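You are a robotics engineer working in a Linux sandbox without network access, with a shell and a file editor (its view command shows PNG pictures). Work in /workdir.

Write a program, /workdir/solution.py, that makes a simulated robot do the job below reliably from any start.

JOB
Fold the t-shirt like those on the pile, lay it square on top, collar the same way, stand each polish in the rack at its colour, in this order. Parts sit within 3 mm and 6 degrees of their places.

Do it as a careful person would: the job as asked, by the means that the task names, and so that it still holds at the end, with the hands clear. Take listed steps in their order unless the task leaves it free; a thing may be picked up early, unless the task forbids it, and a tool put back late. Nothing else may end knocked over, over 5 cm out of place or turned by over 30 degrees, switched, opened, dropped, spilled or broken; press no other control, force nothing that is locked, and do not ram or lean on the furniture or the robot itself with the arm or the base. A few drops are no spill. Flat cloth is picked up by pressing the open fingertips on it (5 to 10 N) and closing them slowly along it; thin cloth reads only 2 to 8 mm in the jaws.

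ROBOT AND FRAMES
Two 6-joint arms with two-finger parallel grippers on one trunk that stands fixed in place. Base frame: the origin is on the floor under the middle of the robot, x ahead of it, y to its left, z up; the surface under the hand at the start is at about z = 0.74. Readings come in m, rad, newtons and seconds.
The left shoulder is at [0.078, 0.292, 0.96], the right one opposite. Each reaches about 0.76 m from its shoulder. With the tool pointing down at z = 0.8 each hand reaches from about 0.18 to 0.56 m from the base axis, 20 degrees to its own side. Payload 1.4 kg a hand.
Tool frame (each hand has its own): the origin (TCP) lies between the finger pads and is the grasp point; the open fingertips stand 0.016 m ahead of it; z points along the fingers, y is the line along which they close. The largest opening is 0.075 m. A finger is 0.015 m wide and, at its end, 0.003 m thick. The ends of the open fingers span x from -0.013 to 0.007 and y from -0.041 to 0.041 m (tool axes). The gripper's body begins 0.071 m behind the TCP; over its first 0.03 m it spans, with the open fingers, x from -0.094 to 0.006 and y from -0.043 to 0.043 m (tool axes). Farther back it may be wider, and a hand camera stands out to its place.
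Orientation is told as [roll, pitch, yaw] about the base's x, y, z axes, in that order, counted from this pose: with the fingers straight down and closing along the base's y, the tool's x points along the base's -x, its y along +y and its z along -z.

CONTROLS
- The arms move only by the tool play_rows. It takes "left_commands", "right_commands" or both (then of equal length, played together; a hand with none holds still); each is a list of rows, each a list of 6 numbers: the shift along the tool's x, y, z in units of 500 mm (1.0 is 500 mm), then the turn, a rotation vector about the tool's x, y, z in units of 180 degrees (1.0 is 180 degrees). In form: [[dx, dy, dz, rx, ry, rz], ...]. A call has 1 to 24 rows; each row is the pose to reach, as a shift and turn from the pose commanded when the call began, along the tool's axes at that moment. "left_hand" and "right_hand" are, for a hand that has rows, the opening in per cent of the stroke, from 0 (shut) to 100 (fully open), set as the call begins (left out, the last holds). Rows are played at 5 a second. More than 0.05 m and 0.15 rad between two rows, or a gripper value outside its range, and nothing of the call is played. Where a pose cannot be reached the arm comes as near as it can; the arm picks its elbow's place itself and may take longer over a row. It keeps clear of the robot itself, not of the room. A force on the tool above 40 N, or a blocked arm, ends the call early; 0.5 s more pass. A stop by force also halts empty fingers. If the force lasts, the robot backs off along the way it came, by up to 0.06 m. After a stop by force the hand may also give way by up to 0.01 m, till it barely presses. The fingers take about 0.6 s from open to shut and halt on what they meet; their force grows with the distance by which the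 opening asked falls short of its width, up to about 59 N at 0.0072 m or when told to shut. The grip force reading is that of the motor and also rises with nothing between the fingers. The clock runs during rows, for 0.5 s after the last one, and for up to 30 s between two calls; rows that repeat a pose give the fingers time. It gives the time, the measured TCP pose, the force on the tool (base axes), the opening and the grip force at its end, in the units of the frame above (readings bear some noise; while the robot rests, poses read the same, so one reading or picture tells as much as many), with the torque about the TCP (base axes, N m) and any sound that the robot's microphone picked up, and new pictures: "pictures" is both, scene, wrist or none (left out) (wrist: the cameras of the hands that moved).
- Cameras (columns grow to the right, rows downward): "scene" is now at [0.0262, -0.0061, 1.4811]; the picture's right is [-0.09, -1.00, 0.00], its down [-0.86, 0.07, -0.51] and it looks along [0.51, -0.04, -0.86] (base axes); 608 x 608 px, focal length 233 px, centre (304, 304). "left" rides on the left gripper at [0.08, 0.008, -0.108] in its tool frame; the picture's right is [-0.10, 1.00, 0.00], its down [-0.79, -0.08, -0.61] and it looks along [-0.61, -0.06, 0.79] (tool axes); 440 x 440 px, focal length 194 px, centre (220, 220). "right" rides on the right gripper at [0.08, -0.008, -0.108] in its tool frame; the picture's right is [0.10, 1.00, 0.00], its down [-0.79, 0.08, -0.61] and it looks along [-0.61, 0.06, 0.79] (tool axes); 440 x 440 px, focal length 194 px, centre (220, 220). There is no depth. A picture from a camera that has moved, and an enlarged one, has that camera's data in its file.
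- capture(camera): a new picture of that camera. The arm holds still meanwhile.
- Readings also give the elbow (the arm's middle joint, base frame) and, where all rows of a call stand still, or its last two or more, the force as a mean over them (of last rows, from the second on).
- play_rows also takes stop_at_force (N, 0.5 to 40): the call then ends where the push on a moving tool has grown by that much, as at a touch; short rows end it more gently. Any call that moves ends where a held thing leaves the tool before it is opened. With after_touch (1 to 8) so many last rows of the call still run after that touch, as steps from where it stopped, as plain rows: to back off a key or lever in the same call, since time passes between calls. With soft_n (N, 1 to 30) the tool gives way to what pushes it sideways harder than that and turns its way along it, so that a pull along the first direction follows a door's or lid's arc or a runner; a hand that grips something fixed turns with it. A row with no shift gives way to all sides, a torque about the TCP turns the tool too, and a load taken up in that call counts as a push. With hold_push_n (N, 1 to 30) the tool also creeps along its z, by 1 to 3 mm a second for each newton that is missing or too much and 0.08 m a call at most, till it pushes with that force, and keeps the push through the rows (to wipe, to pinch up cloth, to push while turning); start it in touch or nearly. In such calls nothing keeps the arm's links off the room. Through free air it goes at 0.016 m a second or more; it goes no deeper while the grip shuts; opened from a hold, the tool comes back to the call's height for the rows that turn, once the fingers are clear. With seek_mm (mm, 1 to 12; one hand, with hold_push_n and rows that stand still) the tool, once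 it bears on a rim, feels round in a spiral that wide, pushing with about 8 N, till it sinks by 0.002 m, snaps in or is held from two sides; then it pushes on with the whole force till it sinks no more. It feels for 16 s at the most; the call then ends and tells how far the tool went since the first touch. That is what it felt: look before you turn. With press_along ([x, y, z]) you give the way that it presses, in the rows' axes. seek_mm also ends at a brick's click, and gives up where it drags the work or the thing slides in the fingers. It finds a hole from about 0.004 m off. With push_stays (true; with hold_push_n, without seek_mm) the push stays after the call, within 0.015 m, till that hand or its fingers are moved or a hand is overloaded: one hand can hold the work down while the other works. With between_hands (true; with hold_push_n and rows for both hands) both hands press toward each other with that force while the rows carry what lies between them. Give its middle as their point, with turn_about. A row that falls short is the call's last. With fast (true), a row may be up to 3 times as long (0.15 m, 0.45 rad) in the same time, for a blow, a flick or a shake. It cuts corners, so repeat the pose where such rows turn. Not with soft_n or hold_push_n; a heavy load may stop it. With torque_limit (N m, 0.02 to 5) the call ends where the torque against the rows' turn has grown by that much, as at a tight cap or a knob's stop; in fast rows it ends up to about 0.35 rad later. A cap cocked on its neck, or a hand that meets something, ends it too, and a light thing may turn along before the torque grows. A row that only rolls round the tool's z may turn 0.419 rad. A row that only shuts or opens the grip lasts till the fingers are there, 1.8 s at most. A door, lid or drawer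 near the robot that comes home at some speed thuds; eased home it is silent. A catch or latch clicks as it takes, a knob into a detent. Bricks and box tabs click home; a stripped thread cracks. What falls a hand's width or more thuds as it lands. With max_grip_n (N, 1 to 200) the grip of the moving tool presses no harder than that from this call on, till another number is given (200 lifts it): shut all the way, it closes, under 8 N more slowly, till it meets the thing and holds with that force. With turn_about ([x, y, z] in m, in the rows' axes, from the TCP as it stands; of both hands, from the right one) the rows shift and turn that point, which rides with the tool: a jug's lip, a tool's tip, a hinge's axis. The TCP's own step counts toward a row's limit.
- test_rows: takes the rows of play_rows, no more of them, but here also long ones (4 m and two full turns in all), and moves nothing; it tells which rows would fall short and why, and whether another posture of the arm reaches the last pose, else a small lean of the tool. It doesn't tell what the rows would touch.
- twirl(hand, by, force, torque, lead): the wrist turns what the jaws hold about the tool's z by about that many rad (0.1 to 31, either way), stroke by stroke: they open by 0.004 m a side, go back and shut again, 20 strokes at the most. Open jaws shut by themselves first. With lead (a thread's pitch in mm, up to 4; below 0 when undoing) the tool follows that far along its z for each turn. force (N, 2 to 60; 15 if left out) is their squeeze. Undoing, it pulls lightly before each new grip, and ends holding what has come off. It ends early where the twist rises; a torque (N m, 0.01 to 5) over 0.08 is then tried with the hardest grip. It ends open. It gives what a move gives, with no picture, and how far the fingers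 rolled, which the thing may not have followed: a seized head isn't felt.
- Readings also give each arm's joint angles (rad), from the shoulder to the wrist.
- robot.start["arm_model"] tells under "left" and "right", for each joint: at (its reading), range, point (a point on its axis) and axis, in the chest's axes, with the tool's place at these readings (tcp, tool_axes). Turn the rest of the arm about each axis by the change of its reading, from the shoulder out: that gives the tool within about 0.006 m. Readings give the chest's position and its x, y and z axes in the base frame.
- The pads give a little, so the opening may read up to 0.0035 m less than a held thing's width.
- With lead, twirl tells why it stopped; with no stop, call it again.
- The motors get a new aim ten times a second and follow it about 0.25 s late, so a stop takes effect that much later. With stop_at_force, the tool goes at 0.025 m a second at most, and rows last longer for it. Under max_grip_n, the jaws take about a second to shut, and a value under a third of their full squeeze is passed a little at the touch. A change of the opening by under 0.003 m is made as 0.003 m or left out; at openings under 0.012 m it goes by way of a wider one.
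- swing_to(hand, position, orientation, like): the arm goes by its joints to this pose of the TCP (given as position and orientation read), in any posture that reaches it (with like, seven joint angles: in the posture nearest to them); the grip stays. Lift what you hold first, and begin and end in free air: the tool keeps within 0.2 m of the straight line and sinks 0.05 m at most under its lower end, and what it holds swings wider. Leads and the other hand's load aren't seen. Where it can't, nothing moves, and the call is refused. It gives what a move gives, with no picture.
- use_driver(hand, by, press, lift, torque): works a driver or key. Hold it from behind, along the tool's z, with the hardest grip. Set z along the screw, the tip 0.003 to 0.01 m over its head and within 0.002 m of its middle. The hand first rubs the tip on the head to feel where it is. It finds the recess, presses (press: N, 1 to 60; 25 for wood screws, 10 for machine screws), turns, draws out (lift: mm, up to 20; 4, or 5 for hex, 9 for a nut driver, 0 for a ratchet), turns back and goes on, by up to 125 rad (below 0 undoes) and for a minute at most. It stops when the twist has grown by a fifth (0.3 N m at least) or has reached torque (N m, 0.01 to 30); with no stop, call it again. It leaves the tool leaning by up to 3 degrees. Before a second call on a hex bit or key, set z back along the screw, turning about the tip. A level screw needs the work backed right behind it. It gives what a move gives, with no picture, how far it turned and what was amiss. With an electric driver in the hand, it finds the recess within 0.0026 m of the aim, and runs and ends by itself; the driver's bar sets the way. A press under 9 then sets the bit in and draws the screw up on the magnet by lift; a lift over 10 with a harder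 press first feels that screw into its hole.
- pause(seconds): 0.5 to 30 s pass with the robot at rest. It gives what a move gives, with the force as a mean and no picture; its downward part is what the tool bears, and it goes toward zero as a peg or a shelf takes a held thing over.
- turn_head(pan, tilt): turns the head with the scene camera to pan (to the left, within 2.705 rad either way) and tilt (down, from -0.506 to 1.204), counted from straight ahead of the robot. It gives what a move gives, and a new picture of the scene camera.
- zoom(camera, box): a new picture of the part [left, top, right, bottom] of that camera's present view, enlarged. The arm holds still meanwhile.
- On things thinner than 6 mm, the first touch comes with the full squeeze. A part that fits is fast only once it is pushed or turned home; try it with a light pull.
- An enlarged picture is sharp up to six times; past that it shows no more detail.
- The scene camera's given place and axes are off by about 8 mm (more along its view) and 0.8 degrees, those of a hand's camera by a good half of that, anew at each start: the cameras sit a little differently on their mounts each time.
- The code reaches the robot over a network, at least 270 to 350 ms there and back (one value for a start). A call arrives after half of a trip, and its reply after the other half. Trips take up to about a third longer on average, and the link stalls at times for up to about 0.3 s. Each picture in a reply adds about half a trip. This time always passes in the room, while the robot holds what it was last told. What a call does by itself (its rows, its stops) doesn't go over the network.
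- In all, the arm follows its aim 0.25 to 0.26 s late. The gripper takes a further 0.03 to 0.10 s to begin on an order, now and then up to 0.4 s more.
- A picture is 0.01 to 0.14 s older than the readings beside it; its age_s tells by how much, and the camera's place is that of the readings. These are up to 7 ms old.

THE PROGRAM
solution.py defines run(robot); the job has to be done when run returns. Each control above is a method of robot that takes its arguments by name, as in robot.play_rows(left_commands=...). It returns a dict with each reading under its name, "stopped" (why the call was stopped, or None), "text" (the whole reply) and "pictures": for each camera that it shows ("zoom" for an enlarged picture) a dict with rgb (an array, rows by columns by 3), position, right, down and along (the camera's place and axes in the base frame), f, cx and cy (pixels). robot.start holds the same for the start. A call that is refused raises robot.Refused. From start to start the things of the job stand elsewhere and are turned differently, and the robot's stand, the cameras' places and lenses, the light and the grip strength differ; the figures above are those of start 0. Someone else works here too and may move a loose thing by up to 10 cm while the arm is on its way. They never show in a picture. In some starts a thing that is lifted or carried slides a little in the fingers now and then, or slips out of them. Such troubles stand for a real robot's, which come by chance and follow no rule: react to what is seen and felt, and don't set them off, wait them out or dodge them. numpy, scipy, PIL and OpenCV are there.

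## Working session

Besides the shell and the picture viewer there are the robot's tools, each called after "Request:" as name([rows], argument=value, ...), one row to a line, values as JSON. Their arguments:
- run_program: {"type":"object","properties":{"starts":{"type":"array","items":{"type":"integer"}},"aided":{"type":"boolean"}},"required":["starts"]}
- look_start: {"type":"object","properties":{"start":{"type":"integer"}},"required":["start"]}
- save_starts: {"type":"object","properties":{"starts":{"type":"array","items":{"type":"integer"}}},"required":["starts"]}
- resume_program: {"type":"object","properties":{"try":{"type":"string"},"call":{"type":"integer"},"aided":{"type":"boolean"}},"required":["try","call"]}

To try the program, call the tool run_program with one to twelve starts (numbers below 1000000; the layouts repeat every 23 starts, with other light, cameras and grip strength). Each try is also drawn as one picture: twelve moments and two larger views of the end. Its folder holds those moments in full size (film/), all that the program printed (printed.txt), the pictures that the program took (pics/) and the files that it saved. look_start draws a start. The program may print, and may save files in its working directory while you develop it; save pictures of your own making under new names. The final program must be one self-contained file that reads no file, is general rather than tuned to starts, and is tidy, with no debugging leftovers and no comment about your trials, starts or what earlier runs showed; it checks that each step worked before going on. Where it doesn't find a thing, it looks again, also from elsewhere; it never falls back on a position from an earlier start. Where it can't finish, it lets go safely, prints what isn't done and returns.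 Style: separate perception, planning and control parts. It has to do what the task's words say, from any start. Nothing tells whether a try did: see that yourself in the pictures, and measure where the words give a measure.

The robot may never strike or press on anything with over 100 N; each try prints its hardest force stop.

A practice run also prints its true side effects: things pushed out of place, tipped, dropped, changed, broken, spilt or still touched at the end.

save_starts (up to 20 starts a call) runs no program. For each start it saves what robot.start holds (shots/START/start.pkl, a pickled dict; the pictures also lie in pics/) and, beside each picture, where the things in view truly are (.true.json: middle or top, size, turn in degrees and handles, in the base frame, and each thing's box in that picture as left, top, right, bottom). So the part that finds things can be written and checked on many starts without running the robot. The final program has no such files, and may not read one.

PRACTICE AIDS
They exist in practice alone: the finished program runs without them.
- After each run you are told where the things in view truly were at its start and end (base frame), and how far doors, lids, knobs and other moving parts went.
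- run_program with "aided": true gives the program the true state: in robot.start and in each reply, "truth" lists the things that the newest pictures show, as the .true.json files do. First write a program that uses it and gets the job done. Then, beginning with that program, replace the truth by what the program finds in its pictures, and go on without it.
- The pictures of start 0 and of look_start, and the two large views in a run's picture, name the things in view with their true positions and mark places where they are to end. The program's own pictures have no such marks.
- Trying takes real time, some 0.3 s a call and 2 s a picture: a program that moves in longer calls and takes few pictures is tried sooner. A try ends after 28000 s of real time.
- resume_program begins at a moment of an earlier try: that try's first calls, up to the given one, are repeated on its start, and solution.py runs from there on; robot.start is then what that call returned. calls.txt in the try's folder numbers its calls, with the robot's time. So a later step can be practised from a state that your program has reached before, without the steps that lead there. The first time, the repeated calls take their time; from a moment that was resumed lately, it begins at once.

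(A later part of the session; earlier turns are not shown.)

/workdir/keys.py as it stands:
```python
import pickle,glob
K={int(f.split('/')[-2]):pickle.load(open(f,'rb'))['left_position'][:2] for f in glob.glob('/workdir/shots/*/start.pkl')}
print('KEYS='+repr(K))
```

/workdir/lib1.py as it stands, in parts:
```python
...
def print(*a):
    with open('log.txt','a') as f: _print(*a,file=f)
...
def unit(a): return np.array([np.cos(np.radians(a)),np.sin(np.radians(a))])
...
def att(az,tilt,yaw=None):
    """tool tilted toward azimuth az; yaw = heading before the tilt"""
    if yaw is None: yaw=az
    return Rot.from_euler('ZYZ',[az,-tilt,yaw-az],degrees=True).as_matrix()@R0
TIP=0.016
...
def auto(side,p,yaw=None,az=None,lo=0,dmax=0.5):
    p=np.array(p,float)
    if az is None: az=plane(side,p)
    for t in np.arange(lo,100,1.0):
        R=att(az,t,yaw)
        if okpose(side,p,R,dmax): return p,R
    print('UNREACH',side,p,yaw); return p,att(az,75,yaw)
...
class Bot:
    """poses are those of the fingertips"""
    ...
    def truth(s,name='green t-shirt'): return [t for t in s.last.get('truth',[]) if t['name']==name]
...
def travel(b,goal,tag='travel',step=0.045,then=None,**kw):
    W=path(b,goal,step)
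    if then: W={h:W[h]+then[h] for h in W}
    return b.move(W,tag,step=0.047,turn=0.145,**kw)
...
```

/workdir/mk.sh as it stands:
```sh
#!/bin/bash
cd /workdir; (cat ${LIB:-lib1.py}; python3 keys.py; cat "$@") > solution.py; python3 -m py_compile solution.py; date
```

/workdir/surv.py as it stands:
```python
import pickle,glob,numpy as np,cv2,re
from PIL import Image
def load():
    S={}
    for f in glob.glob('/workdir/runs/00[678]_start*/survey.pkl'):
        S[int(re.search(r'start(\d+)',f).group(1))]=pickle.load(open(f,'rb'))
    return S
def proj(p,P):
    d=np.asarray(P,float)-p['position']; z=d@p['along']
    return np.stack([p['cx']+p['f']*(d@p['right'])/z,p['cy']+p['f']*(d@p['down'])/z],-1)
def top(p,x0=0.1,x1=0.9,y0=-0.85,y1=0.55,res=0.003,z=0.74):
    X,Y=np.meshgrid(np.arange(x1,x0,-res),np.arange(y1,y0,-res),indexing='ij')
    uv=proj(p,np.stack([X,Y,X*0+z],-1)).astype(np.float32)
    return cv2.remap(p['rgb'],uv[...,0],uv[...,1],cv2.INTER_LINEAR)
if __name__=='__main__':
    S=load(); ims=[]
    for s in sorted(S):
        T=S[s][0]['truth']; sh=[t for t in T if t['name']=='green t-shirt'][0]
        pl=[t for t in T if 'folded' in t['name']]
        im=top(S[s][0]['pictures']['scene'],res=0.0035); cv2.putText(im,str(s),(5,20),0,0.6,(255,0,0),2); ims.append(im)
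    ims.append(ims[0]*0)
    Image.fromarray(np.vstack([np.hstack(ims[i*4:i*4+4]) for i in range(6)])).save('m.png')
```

View /workdir/m0.png

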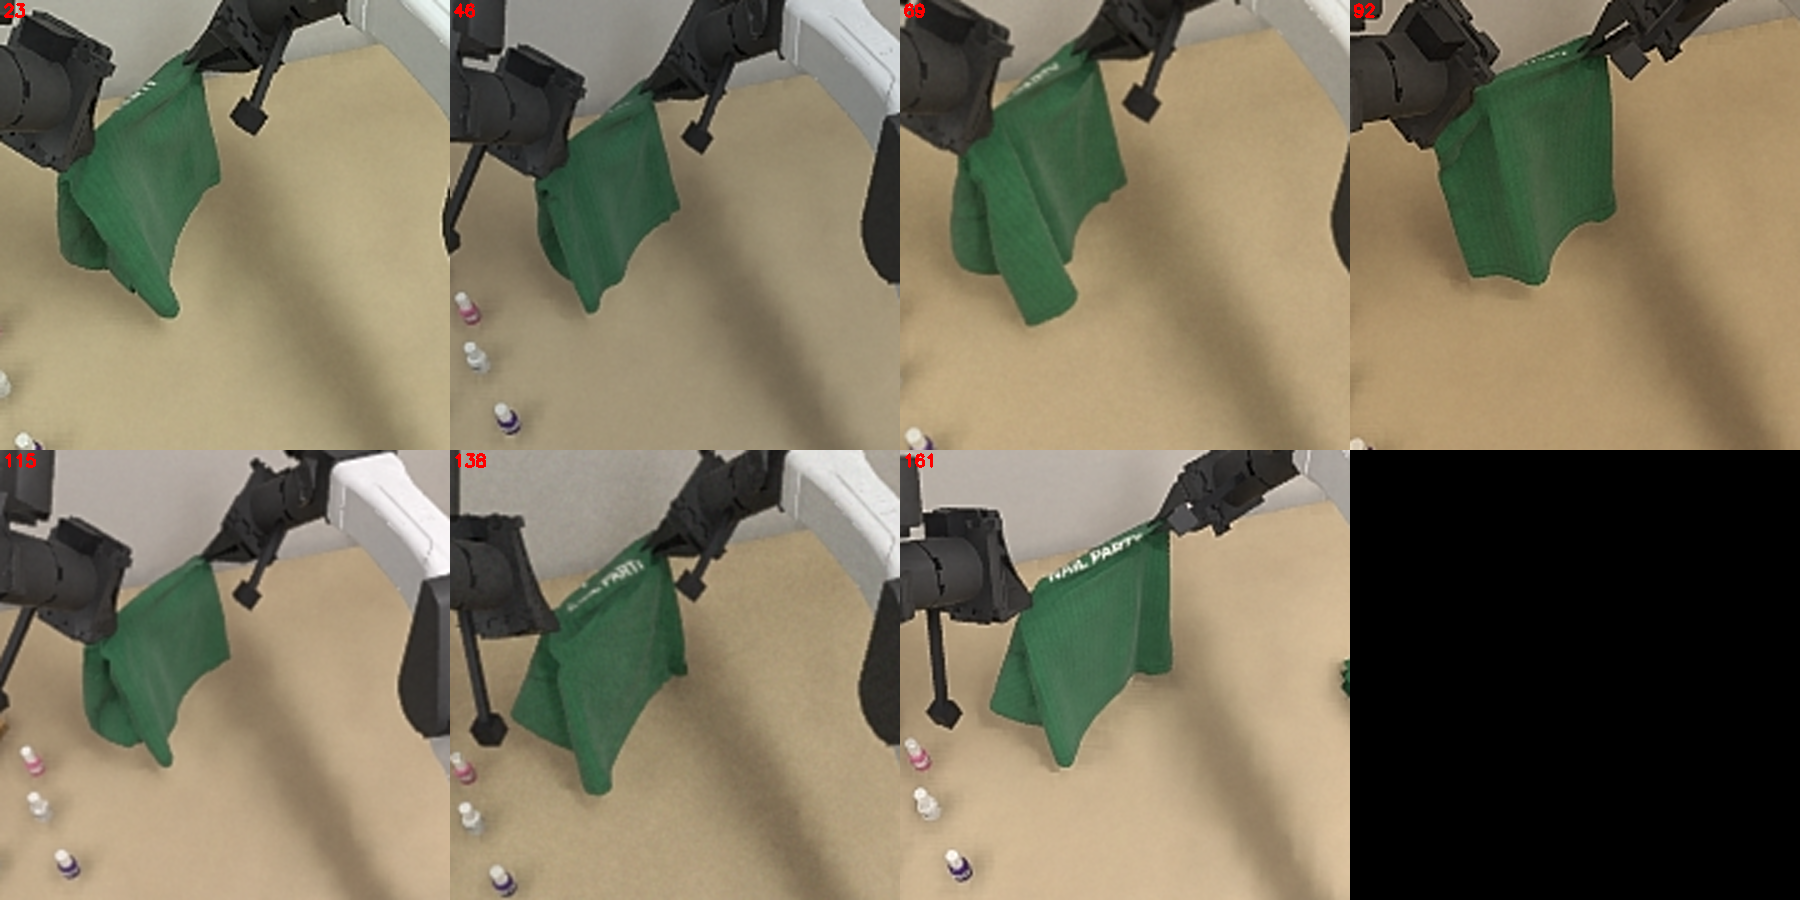

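View /workdir/m.png

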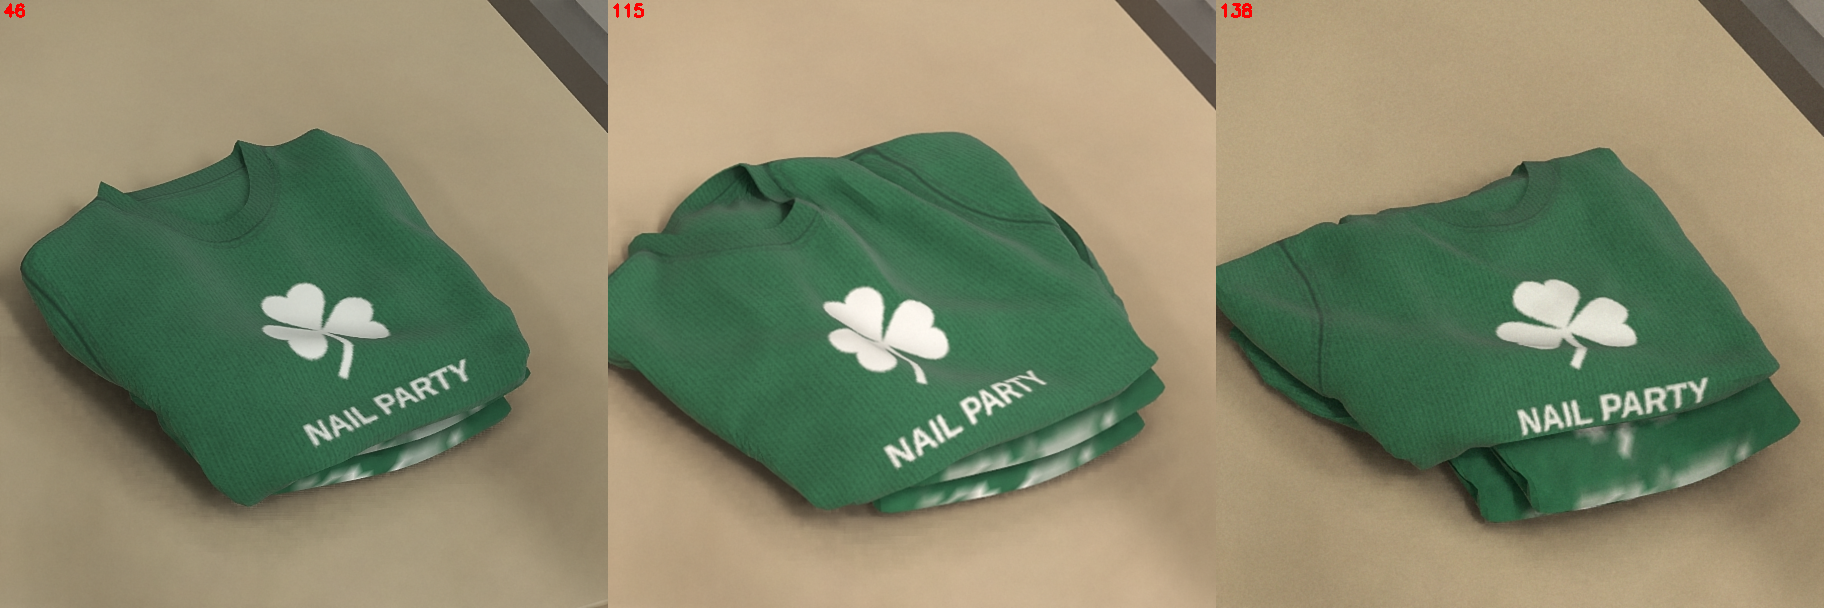

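```bash
cd /workdir; nproc; for s in 46 47 0; do stat -c '%y %n' runs/015_start$s/{solution.py,log.txt,a_strip.png,c_end.png,film.png,pics/003_zoom.png,pics/014_zoom.png} 2>/dev/null; done; ls -d runs/* | sed 's/_start.*//' | sort | uniq -c; for r in 001 002 003 004 005 006 007 008 009 010 011; do d=$(ls -d runs/${r}_* | head -1); echo $d $(stat -c '%y' $d/film.png | cut -c12-19) $(tail -1 $d/calls.txt); done; cat lay.py; python3 lay.py
```

```text
2
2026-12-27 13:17:21.236466037 +0000 runs/015_start46/solution.py
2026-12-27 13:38:08.609858072 +0000 runs/015_start46/log.txt
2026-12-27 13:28:59.093831801 +0000 runs/015_start46/a_strip.png
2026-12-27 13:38:07.541858021 +0000 runs/015_start46/c_end.png
1970-01-01 00:00:00.000000000 +0000 runs/015_start46/film.png
1970-01-01 00:00:00.000000000 +0000 runs/015_start46/pics/003_zoom.png
1970-01-01 00:00:00.000000000 +0000 runs/015_start46/pics/014_zoom.png
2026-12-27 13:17:20.985714093 +0000 runs/015_start47/solution.py
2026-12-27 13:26:37.549825035 +0000 runs/015_start47/log.txt
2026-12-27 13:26:37.605825037 +0000 runs/015_start47/a_strip.png
1970-01-01 00:00:00.000000000 +0000 runs/015_start47/film.png
1970-01-01 00:00:00.000000000 +0000 runs/015_start47/pics/003_zoom.png
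1970-01-01 00:00:00.000000000 +0000 runs/015_start47/pics/014_zoom.png
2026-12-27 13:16:32.869063444 +0000 runs/015_start0/solution.py
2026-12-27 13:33:48.949845658 +0000 runs/015_start0/log.txt
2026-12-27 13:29:54.865834468 +0000 runs/015_start0/a_strip.png
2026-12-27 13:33:47.793845603 +0000 runs/015_start0/c_end.png
1970-01-01 00:00:00.000000000 +0000 runs/015_start0/film.png
1970-01-01 00:00:00.000000000 +0000 runs/015_start0/pics/003_zoom.png
1970-01-01 00:00:00.000000000 +0000 runs/015_start0/pics/014_zoom.png
      1 runs/002
      1 runs/004
      1 runs/005
      6 runs/006
     12 runs/007
      5 runs/008
      4 runs/009
      6 runs/011
      6 runs/012
      6 runs/013
     12 runs/014
     12 runs/015

runs/002_start1

runs/004_start0 00:00:00 7 7.8 s zoom
runs/005_start0 00:00:00 12 35.0 s zoom
runs/006_start1 00:00:00 5 6.2 s zoom
runs/007_start0 00:00:00 5 5.9 s zoom
runs/008_start18 00:00:00 5 5.7 s zoom
runs/009_start0 00:00:00 14 33.0 s zoom

runs/011_start0 00:00:00 14 27.9 s zoom
import surv,cv2,numpy as np
S=surv.load(); ims=[]
for s in sorted(S):
    T=S[s][0]['truth']; sh=[t for t in T if t['name']=='green t-shirt'][0]
    pl=[t for t in T if 'folded' in t['name']]; po=[t for t in T if 'polish' in t['name']]; rk=[t for t in T if 'rack' in t['name']]
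    x0=sh['own_corners'][0][0]; c=sh['centre'][1]
    po.sort(key=lambda t:t['centre'][1])
    print(s,x0,c,'pile',[(t['centre'][0],t['centre'][1],t['yaw']+90) for t in pl[:1]],'pol',[tuple(t['centre'][:2]) for t in po[:2]],'rack',[(t['centre'][0],t['centre'][1],t['yaw']) for t in rk])
0 0.264 -0.14 pile [(0.472, -0.57, 5.0)] pol [(0.415, 0.123), (0.514, 0.15)] rack [(0.665, 0.279, -38.0)]
1 0.214 -0.14 pile [(0.425, -0.569, -12.0)] pol [(0.43, 0.134), (0.4, 0.182)] rack [(0.635, 0.263, -119.0)]
2 0.264 -0.14 pile [(0.417, -0.561, -3.0)] pol [(0.454, 0.127), (0.403, 0.13)] rack [(0.618, 0.291, 122.0)]
3 0.264 -0.19 pile [(0.44, -0.597, -6.0)] pol [(0.464, 0.069), (0.322, 0.105)] rack [(0.646, 0.189, -76.0)]
4 0.214 -0.19 pile [(0.432, -0.616, -15.0)] pol [(0.456, 0.105), (0.296, 0.147)] rack [(0.582, 0.183, -103.0)]
5 0.214 -0.14 pile [(0.455, -0.578, -29.0)] pol [(0.23, 0.141), (0.354, 0.146)] rack [(0.706, 0.308, 113.0)]
6 0.214 -0.14 pile [(0.4, -0.562, -18.0)] pol [(0.446, 0.102), (0.302, 0.154)] rack [(0.658, 0.25, -2.0)]
7 0.214 -0.14 pile [(0.406, -0.563, 23.0)] pol [(0.32, 0.108), (0.269, 0.148)] rack [(0.586, 0.323, -94.0)]
8 0.264 -0.19 pile [(0.437, -0.62, 2.0)] pol [(0.51, 0.017), (0.33, 0.126)] rack [(0.63, 0.266, 125.0)]
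9 0.264 -0.14 pile [] pol [(0.386, 0.123), (0.526, 0.242)] rack [(0.65, 0.244, -108.0)]
10 0.264 -0.09 pile [(0.446, -0.491, 8.0)] pol [(0.467, 0.113), (0.435, 0.194)] rack [(0.652, 0.314, -72.0)]
11 0.214 -0.14 pile [(0.482, -0.574, 31.0)] pol [(0.42, 0.113), (0.353, 0.131)] rack [(0.578, 0.295, -33.0)]
12 0.214 -0.14 pile [(0.402, -0.561, 2.0)] pol [(0.303, 0.128), (0.351, 0.175)] rack [(0.578, 0.24, -70.0)]
13 0.264 -0.09 pile [(0.434, -0.488, 4.0)] pol [(0.451, 0.164), (0.379, 0.194)] rack [(0.623, 0.299, -89.0)]
14 0.264 -0.14 pile [] pol [(0.465, 0.142), (0.53, 0.161)] rack [(0.691, 0.243, 53.0)]
15 0.214 -0.14 pile [(0.41, -0.541, -13.0)] pol [(0.345, 0.108), (0.438, 0.191)] rack [(0.579, 0.227, -97.0)]
16 0.214 -0.14 pile [(0.393, -0.53, -12.0)] pol [(0.344, 0.099), (0.413, 0.127)] rack [(0.557, 0.229, -89.0)]
17 0.264 -0.14 pile [(0.48, -0.57, 2.0)] pol [(0.482, 0.07), (0.448, 0.129)] rack [(0.685, 0.256, -33.0)]
18 0.214 -0.14 pile [(0.418, -0.542, 4.0)] pol [(0.346, 0.136), (0.429, 0.138)] rack [(0.579, 0.25, 78.0)]
19 0.264 -0.14 pile [(0.445, -0.546, 10.0)] pol [(0.511, 0.095), (0.403, 0.178)] rack [(0.645, 0.303, 45.0)]
20 0.214 -0.14 pile [(0.397, -0.537, 4.0)] pol [(0.259, 0.102), (0.471, 0.17)] rack [(0.663, 0.247, -161.0)]
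21 0.214 -0.14 pile [(0.352, -0.504, -1.0)] pol [(0.308, 0.111), (0.379, 0.144)] rack [(0.672, 0.248, -43.0)]
22 0.214 -0.14 pile [(0.444, -0.556, -4.0)] pol [(0.376, 0.147), (0.265, 0.225)] rack [(0.689, 0.252, 78.0)]ls: cannot access 'runs/001_*': No such file or directory
stat: cannot statx '/film.png': No such file or directory
tail: cannot open '/calls.txt' for reading: No such file or directory
stat: cannot statx 'runs/002_start1/film.png': No such file or directory
tail: cannot open 'runs/002_start1/calls.txt' for reading: No such file or directory
ls: cannot access 'runs/003_*': No such file or directory
stat: cannot statx '/film.png': No such file or directory
tail: cannot open '/calls.txt' for reading: No such file or directory
ls: cannot access 'runs/010_*': No such file or directory
stat: cannot statx '/film.png': No such file or directory
tail: cannot open '/calls.txt' for reading: No such file or directory
```

```bash
cd /workdir; cat > p1.py <<'E'
def run(robot):
    b=Bot(robot)
    t=b.truth()[0]; c=t['centre'][1]; x0=t['own_corners'][0][0]
    travel(b,{'left':auto('left',[0.36,0.50,0.93],lo=10),'right':auto('right',[0.16,-0.64,0.93],lo=5)},'clear')
    A=np.array([0.224,c-0.1075]); h='left'
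    travel(b,{h:auto(h,[0.30,A[1],0.82],-80,az=-80)},'above',grip={h:50})
    p0,Q=b.cmd[h]
    for az in (-45,-60,-75,-90,-105):
        t0=np.degrees(np.arccos(-auto(h,np.r_[A,0.74],az,az=az,dmax=0.508)[1][2,2]))
        for tl in (t0,t0+8,t0+16):
          for side in (0,8):
            R=Rot.from_rotvec(np.r_[unit(az),0]*np.radians(-side)).as_matrix()@att(az,tl,az)
            L=[(np.r_[x,A[1],0.735],R) for x in (0.27,0.25,0.24,0.23,0.22,0.21,0.20)]
            r=robot.test_rows(left_commands=[[float(v) for v in np.r_[Q.T@(p-TIP*R[:,2]-p0+TIP*Q[:,2])/0.5,Rot.from_matrix(Q.T@R).as_rotvec()/np.pi]] for p,R in L])
            print(az,round(tl),side,R[:,2],r['text'][:330].replace('\n',' | '))
E
./mk.sh p1.py
```

```text
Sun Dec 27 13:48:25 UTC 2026
```

Request:
run_program(starts=[47,4], aided=true)

```text
start 47: the program ran to its end; ended at 22 s after 32 calls; force stops 0; side effects: none; picture: runs/016_start47/film.png
truly, at the start (base frame, m): green t-shirt middle [0.474, -0.14, 0.742], its own corners (two of the hem, then the upper outer ends) [[0.214, 0.042, 0.742], [0.214, -0.322, 0.743], [0.601, -0.415, 0.743], [0.601, 0.134, 0.743]], the middle of its top edge [0.698, -0.14, 0.742], 100% lying open; party rack middle [0.635, 0.263, 0.75], turned -119.0 degrees; party polish middle [0.43, 0.134, 0.766], turned -119.0 degrees; party polish middle [0.46, 0.405, 0.766], turned -133.0 degrees; party polish middle [0.395, 0.313, 0.766], turned 53.0 degrees; party polish middle [0.4, 0.182, 0.766], turned -104.0 degrees; party polish middle [0.423, 0.23, 0.766], turned 84.0 degrees
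truly, at the end (base frame, m): green t-shirt middle [0.474, -0.14, 0.742], its own corners (two of the hem, then the upper outer ends) [[0.214, 0.042, 0.742], [0.214, -0.322, 0.743], [0.601, -0.415, 0.743], [0.601, 0.134, 0.743]], the middle of its top edge [0.698, -0.14, 0.742], 100% lying open; party rack middle [0.635, 0.263, 0.75], turned -119.0 degrees; party polish middle [0.43, 0.134, 0.766], turned -119.0 degrees; party polish middle [0.46, 0.405, 0.766], turned -133.0 degrees; party polish middle [0.395, 0.313, 0.766], turned 53.0 degrees; party polish middle [0.4, 0.182, 0.766], turned -104.0 degrees; party polish middle [0.423, 0.23, 0.766], turned 84.0 degrees; folded green t-shirt middle [0.425, -0.569, 0.771], turned -102.0 degrees; folded green t-shirt middle [0.423, -0.569, 0.75], turned -105.0 degrees

start 4: the program ran to its end; ended at 20 s after 33 calls; force stops 0; side effects: none; picture: runs/016_start4/film.png
truly, at the start (base frame, m): green t-shirt middle [0.474, -0.19, 0.742], its own corners (two of the hem, then the upper outer ends) [[0.214, -0.008, 0.742], [0.214, -0.372, 0.743], [0.601, -0.465, 0.743], [0.601, 0.084, 0.743]], the middle of its top edge [0.698, -0.19, 0.742], 100% lying open; party rack middle [0.582, 0.183, 0.75], turned -103.0 degrees; party polish middle [0.456, 0.105, 0.766], turned 20.0 degrees; party polish middle [0.439, 0.251, 0.766], turned 99.0 degrees; party polish middle [0.379, 0.299, 0.766], turned -127.0 degrees; party polish middle [0.391, 0.199, 0.766], turned 173.0 degrees; party polish middle [0.296, 0.147, 0.766], turned 142.0 degrees
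truly, at the end (base frame, m): green t-shirt middle [0.474, -0.19, 0.742], its own corners (two of the hem, then the upper outer ends) [[0.214, -0.008, 0.742], [0.214, -0.372, 0.743], [0.601, -0.465, 0.743], [0.601, 0.084, 0.743]], the middle of its top edge [0.698, -0.19, 0.742], 100% lying open; party rack middle [0.582, 0.183, 0.75], turned -103.0 degrees; party polish middle [0.456, 0.105, 0.766], turned 20.0 degrees; party polish middle [0.439, 0.251, 0.766], turned 99.0 degrees; party polish middle [0.379, 0.299, 0.766], turned -127.0 degrees; party polish middle [0.391, 0.199, 0.766], turned 173.0 degrees; party polish middle [0.296, 0.147, 0.766], turned 142.0 degrees; folded green t-shirt middle [0.432, -0.616, 0.771], turned -105.0 degrees; folded green t-shirt middle [0.43, -0.614, 0.75], turned -107.0 degrees
```

```bash
cd /workdir; cut -c1-260 runs/016_start47/log.txt; sed 's/hand out of reach//' runs/016_start4/log.txt | cut -c1-140
```

```text
   4.4 clear l p [0.358  0.4971 0.931 ] err [-2.  -2.9  1. ] rot [0.2 0.2 0. ] F [-3.8, -3.2, -1.6] gap 0.0751 0.0 
   4.4 clear r p [ 0.1617 -0.6413  0.9319] err [ 1.7 -1.3  1.9] rot [-0.4  0.1  0.1] F [-0.1, -0.1, 1.0] gap 0.0751 0.0 
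  10.1 above l p [ 0.2985 -0.2491  0.8216] err [-1.5 -1.6  1.6] rot [-0.4 -0.2  0.2] F [4.7, -11.3, 0.2] gap 0.05 0.1 
-45 22 0 [ 0.2649 -0.2649 -0.9272] left hand would fall short: row 2, 3, 4, 5, 6, 7 (row 2: the arm would meet the robot's body; short by 0.017 m and 0.0 rad; no clear posture reaches the last pose from here)
-45 22 8 [ 0.1736 -0.3561 -0.9182] left hand would fall short: row 2, 3, 4, 5, 6, 7 (row 2: the arm would meet the robot's body; short by 0.009 m and 0.0 rad; no clear posture reaches the last pose from here)
-45 30 0 [ 0.3536 -0.3536 -0.866 ] left hand would fall short: row 1, 2, 3, 4, 5, 6, 7 (row 1: the arm would meet the robot's body; short by 0.005 m and 0.035 rad; no clear posture reaches the last pose from here)
-45 30 8 [ 0.2683 -0.4388 -0.8576] left hand would fall short: row 2, 3, 4, 5, 6, 7 (row 2: the arm would meet the robot's body; short by 0.019 m and 0.0 rad; no clear posture reaches the last pose from here)
-45 38 0 [ 0.4353 -0.4353 -0.788 ] left hand would fall short: row 1, 2, 3, 4, 5, 6, 7 (row 1: the arm would meet the robot's body; short by 0.009 m and 0.07 rad; no clear posture reaches the last pose from here)
-45 38 8 [ 0.3578 -0.5129 -0.7803] left hand would fall short: row 1, 2, 3, 4, 5, 6, 7 (row 1: the arm would meet the robot's body; short by 0.005 m and 0.035 rad; no clear posture reaches the last pose from here)
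-60 20 0 [ 0.171  -0.2962 -0.9397] left hand would fall short: row 1, 4, 5, 6, 7 (row 1: the arm is stretched; short by 0.009 m and 0.035 rad; no clear posture reaches the last pose from here; it does with the tool turned by [-0.244, 0.419, -0.175] rad about t
-60 20 8 [ 0.0578 -0.3616 -0.9305] left hand would fall short: row 5, 6, 7 (row 5: the arm would meet the robot's body; short by 0.004 m and 0.0 rad; no clear posture reaches the last pose from here; it does with the tool turned by [-0.262, 0.419, -0.175] rad 
-60 28 0 [ 0.2347 -0.4066 -0.8829] left hand would fall short: row 4, 5, 6, 7 (row 4: the arm would meet the robot's body; short by 0.011 m and 0.0 rad; no clear posture reaches the last pose from here)
-60 28 8 [ 0.1283 -0.468  -0.8744] left hand would fall short: row 5, 6, 7 (row 5: the arm would meet the robot's body; short by 0.013 m and 0.0 rad; no clear posture reaches the last pose from here; it does with the tool turned by [-0.262, 0.384, -0.244] rad 
-60 36 0 [ 0.2939 -0.509  -0.809 ] left hand would fall short: row 3, 4, 5, 6, 7 (row 3: the arm would meet the robot's body; short by 0.006 m and 0.0 rad; no clear posture reaches the last pose from here)
-60 36 8 [ 0.1964 -0.5653 -0.8011] left hand would fall short: row 4, 5, 6, 7 (row 4: the arm would meet the robot's body; short by 0.009 m and 0.0 rad; no clear posture reaches the last pose from here; it does with the tool turned by [-0.244, 0.349, -0.297] r
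-75 20 0 [ 0.0885 -0.3304 -0.9397] left hand would fall short: row 1, 6, 7 (row 1: the arm is stretched; short by 0.009 m and 0.017 rad; no clear posture reaches the last pose from here)
-75 20 8 [-0.0378 -0.3642 -0.9305] left hand would fall short: row 1, 7 (row 1: the arm is stretched; short by 0.02 m and 0.052 rad; no clear posture reaches the last pose from here; it does with the tool turned by [-0.454, 0.244, -0.07] rad about the base axe
-75 28 0 [ 0.1215 -0.4535 -0.8829] left hand would fall short: row 5, 6, 7 (row 5: the arm would meet the robot's body; short by 0.004 m and 0.0 rad; no clear posture reaches the last pose from here; it does with the tool turned by [-0.122, 0.454, -0.244] rad 
-75 28 8 [ 0.0028 -0.4853 -0.8744] left hand would fall short: row 6, 7 (row 6: the arm would meet the robot's body; short by 0.005 m and 0.0 rad; no clear posture reaches the last pose from here; it does with the tool turned by [-0.07, 0.227, -0.122] rad abou
-75 36 0 [ 0.1521 -0.5678 -0.809 ] left hand would fall short: row 5, 6, 7 (row 5: the arm would meet the robot's body; short by 0.005 m and 0.0 rad; no clear posture reaches the last pose from here; it does with the tool turned by [-0.105, 0.401, -0.314] rad 
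-75 36 8 [ 0.0434 -0.5969 -0.8011] left hand would fall short: row 6, 7 (row 6: the arm would meet the robot's body; short by 0.008 m and 0.0 rad; no clear posture reaches the last pose from here; it does with the tool turned by [-0.157, 0.401, -0.297] rad abo
-90 21 0 [ 0.     -0.3584 -0.9336] left hand would fall short: row 1, 6, 7 (row 1: the arm is stretched; short by 0.007 m and 0.017 rad; no clear posture reaches the last pose from here; it does with the tool turned by [-0.367, 0.349, -0.14] rad about the base
-90 21 8 [-0.1299 -0.3584 -0.9245] left hand would fall short: row 1, 2, 3, 7 (row 1: the arm is stretched; short by 0.032 m and 0.105 rad; no clear posture reaches the last pose from here; it does with the tool turned by [-0.192, 0.175, -0.035] rad about the 
-90 29 0 [ 0.     -0.4848 -0.8746] left hand would fall short: row 6, 7 (row 6: the arm would meet the robot's body; short by 0.005 m and 0.0 rad; no clear posture reaches the last pose from here; it does with the tool turned by [0.0, 0.227, -0.122] rad about 
-90 29 8 [-0.1217 -0.4848 -0.8661] left hand would fall short: row 7 (row 7: the arm would meet the robot's body; short by 0.007 m and 0.0 rad; no clear posture reaches the last pose from here; it does with the tool turned by [-0.192, 0.157, -0.07] rad about t
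-90 37 0 [ 0.     -0.6018 -0.7986] left hand would fall short: row 6, 7 (row 6: the arm would meet the robot's body; short by 0.005 m and 0.0 rad; no clear posture reaches the last pose from here; it does with the tool turned by [0.0, 0.209, -0.157] rad about 
-90 37 8 [-0.1111 -0.6018 -0.7909] left hand would fall short: row 7 (row 7: the arm would meet the robot's body; short by 0.008 m and 0.0 rad; no clear posture reaches the last pose from here; it does with the tool turned by [-0.017, 0.209, -0.157] rad about 
-105 22 0 [-0.097  -0.3618 -0.9272] left hand would fall short: row 1, 5, 6, 7 (row 1: the arm is stretched; short by 0.011 m and 0.052 rad; no clear posture reaches the last pose from here; it does with the tool turned by [-0.262, 0.419, -0.14] rad about the 
-105 22 8 [-0.2216 -0.3284 -0.9182] left hand would fall short: row 1, 2, 3, 4, 5, 6, 7 (row 1: the arm is stretched; short by 0.044 m and 0.244 rad; no clear posture reaches the last pose from here; it does with the tool turned by [-0.506, 0.14, 0.07] rad abo
-105 30 0 [-0.1294 -0.483  -0.866 ] left hand would fall short: row 5, 6, 7 (row 5: the arm would meet the robot's body; short by 0.004 m and 0.0 rad; no clear posture reaches the last pose from here; it does with the tool turned by [-0.279, 0.401, -0.192] rad
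-105 30 8 [-0.2458 -0.4518 -0.8576] left hand would fall short: row 7 (row 7: the arm would meet the robot's body; short by 0.01 m and 0.0 rad; no clear posture reaches the last pose from here; it does with the tool turned by [-0.14, 0.209, -0.07] rad about th
-105 38 0 [-0.1593 -0.5947 -0.788 ] left hand would fall short: row 6, 7 (row 6: the arm would meet the robot's body; short by 0.012 m and 0.0 rad; no clear posture reaches the last pose from here; it does with the tool turned by [-0.279, 0.384, -0.227] rad ab
-105 38 8 [-0.2653 -0.5663 -0.7803] left hand would fall short: row 7 (row 7: the arm would meet the robot's body; short by 0.005 m and 0.0 rad; no clear posture reaches the last pose from here; it does with the tool turned by [-0.244, 0.07, 0.035] rad about t
   4.1 clear l p [0.3585 0.4989 0.931 ] err [-1.5 -1.1  1. ] rot [ 0.1  0.2 -0.1] F [3.4, 1.2, 1.5] gap 0.0749 0.1 
   4.1 clear r p [ 0.1577 -0.6387  0.9316] err [-2.3  1.3  1.6] rot [-0.2  0.2  0.2] F [-0.3, 2.5, -0.4] gap 0.0749 0.0 
   9.7 above l p [ 0.3677 -0.241   0.8247] err [-0.4  0.  -2. ] rot [0.1 0.3 0.5] F [-6.2, 11.0, -0.6] gap 0.05 0.1 
  11.0 above l p [ 0.2974 -0.2971  0.8205] err [-2.6  0.4  0.5] rot [0.2 0.  0.3] F [-7.2, 15.3, -0.5] gap 0.05 0.0 
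-45 34 0 [ 0.3954 -0.3954 -0.829 ] left hand would fall short: row 1, 2, 3, 4, 5, 6, 7 (row 1: the arm would meet the robot's body; short by
-45 34 8 [ 0.3138 -0.477  -0.821 ] left hand would fall short: row 2, 3, 4, 5, 6, 7 (row 2: the arm would meet the robot's body; short by 0.
-45 42 0 [ 0.4731 -0.4731 -0.7431] left hand would fall short: row 1, 2, 3, 4, 5, 6, 7 (row 1: the arm would meet the robot's body; short by
-45 42 8 [ 0.4    -0.5463 -0.7359] left hand would fall short: row 2, 3, 4, 5, 6, 7 (row 2: the arm would meet the robot's body; short by 0.
-45 50 0 [ 0.5417 -0.5417 -0.6428] left hand would fall short: row 2, 3, 4, 5, 6, 7 (row 2: the arm would meet the robot's body; short by 0.
-45 50 8 [ 0.4784 -0.6049 -0.6365] left hand would fall short: row 3, 4, 5, 6, 7 (row 3: the arm would meet the robot's body; short by 0.012
-60 32 0 [ 0.265  -0.4589 -0.848 ] left hand would fall short: row 3, 4, 5, 6, 7 (row 3: the arm would meet the robot's body; short by 0.003
-60 32 8 [ 0.1627 -0.5179 -0.8398] left hand would fall short: row 4, 5, 6, 7 (row 4: the arm would meet the robot's body; short by 0.006 m 
-60 40 0 [ 0.3214 -0.5567 -0.766 ] left hand would fall short: row 3, 4, 5, 6, 7 (row 3: the arm would meet the robot's body; short by 0.009
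-60 40 8 [ 0.2291 -0.61   -0.7586] left hand would fall short: row 4, 5, 6, 7 (row 4: the arm would meet the robot's body; short by 0.011 m 
-60 48 0 [ 0.3716 -0.6436 -0.6691] left hand would fall short: row 4, 5, 6, 7 (row 4: the arm would meet the robot's body; short by 0.004 m 
-60 48 8 [ 0.2909 -0.6901 -0.6626] left hand would fall short: row 5, 6, 7 (row 5: the arm would meet the robot's body; short by 0.01 m and 
-75 31 0 [ 0.1333 -0.4975 -0.8572] left hand would fall short: row 5, 6, 7 (row 5: the arm would meet the robot's body; short by 0.005 m and
-75 31 8 [ 0.0181 -0.5284 -0.8488] left hand would fall short: row 1, 6, 7 (row 1: the arm is stretched; short by 0.011 m and 0.035 rad; no 
-75 39 0 [ 0.1629 -0.6079 -0.7771] left hand would fall short: row 5, 6, 7 (row 5: the arm would meet the robot's body; short by 0.006 m and
-75 39 8 [ 0.0584 -0.6359 -0.7696] left hand would fall short: row 6, 7 (row 6: the arm would meet the robot's body; short by 0.009 m and 0.
-75 47 0 [ 0.1893 -0.7064 -0.682 ] left hand would fall short: row 5, 6, 7 (row 5: the arm would meet the robot's body; short by 0.006 m and
-75 47 8 [ 0.0976 -0.731  -0.6754] left hand would fall short: row 6, 7 (row 6: the arm would meet the robot's body; short by 0.01 m and 0.0
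-90 32 0 [ 0.     -0.5299 -0.848 ] left hand would fall short: row 1, 6, 7 (row 1: the arm is stretched; short by 0.007 m and 0.017 rad; no 
-90 32 8 [-0.118  -0.5299 -0.8398] left hand would fall short: row 1, 2, 3, 7 (row 1: the arm is stretched; short by 0.032 m and 0.105 rad; 
-90 40 0 [ 0.     -0.6428 -0.766 ] left hand would fall short: row 6, 7 (row 6: the arm would meet the robot's body; short by 0.005 m and 0.
-90 40 8 [-0.1066 -0.6428 -0.7586] left hand would fall short: row 7 (row 7: the arm would meet the robot's body; short by 0.008 m and 0.0 r
-90 48 0 [ 0.     -0.7431 -0.6691] left hand would fall short: row 6, 7 (row 6: the arm would meet the robot's body; short by 0.005 m and 0.
-90 48 8 [-0.0931 -0.7431 -0.6626] left hand would fall short: row 7 (row 7: the arm would meet the robot's body; short by 0.008 m and 0.0 r
-105 35 0 [-0.1485 -0.554  -0.8192] left hand would fall short: row 1, 6, 7 (row 1: the arm is stretched; short by 0.01 m and 0.052 rad; no 
-105 35 8 [-0.2586 -0.5245 -0.8112] left hand would fall short: row 1, 2, 3, 4, 5, 7 (row 1: the arm is stretched; short by 0.041 m and 0.22
-105 43 0 [-0.1765 -0.6588 -0.7314] left hand would fall short: row 6, 7 (row 6: the arm would meet the robot's body; short by 0.008 m and 0
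-105 43 8 [-0.2748 -0.6324 -0.7242] every row is in reach
-105 51 0 [-0.2011 -0.7507 -0.6293] left hand would fall short: row 6, 7 (row 6: the arm would meet the robot's body; short by 0.004 m and 0
-105 51 8 [-0.2857 -0.728  -0.6232] every row is in reach
```

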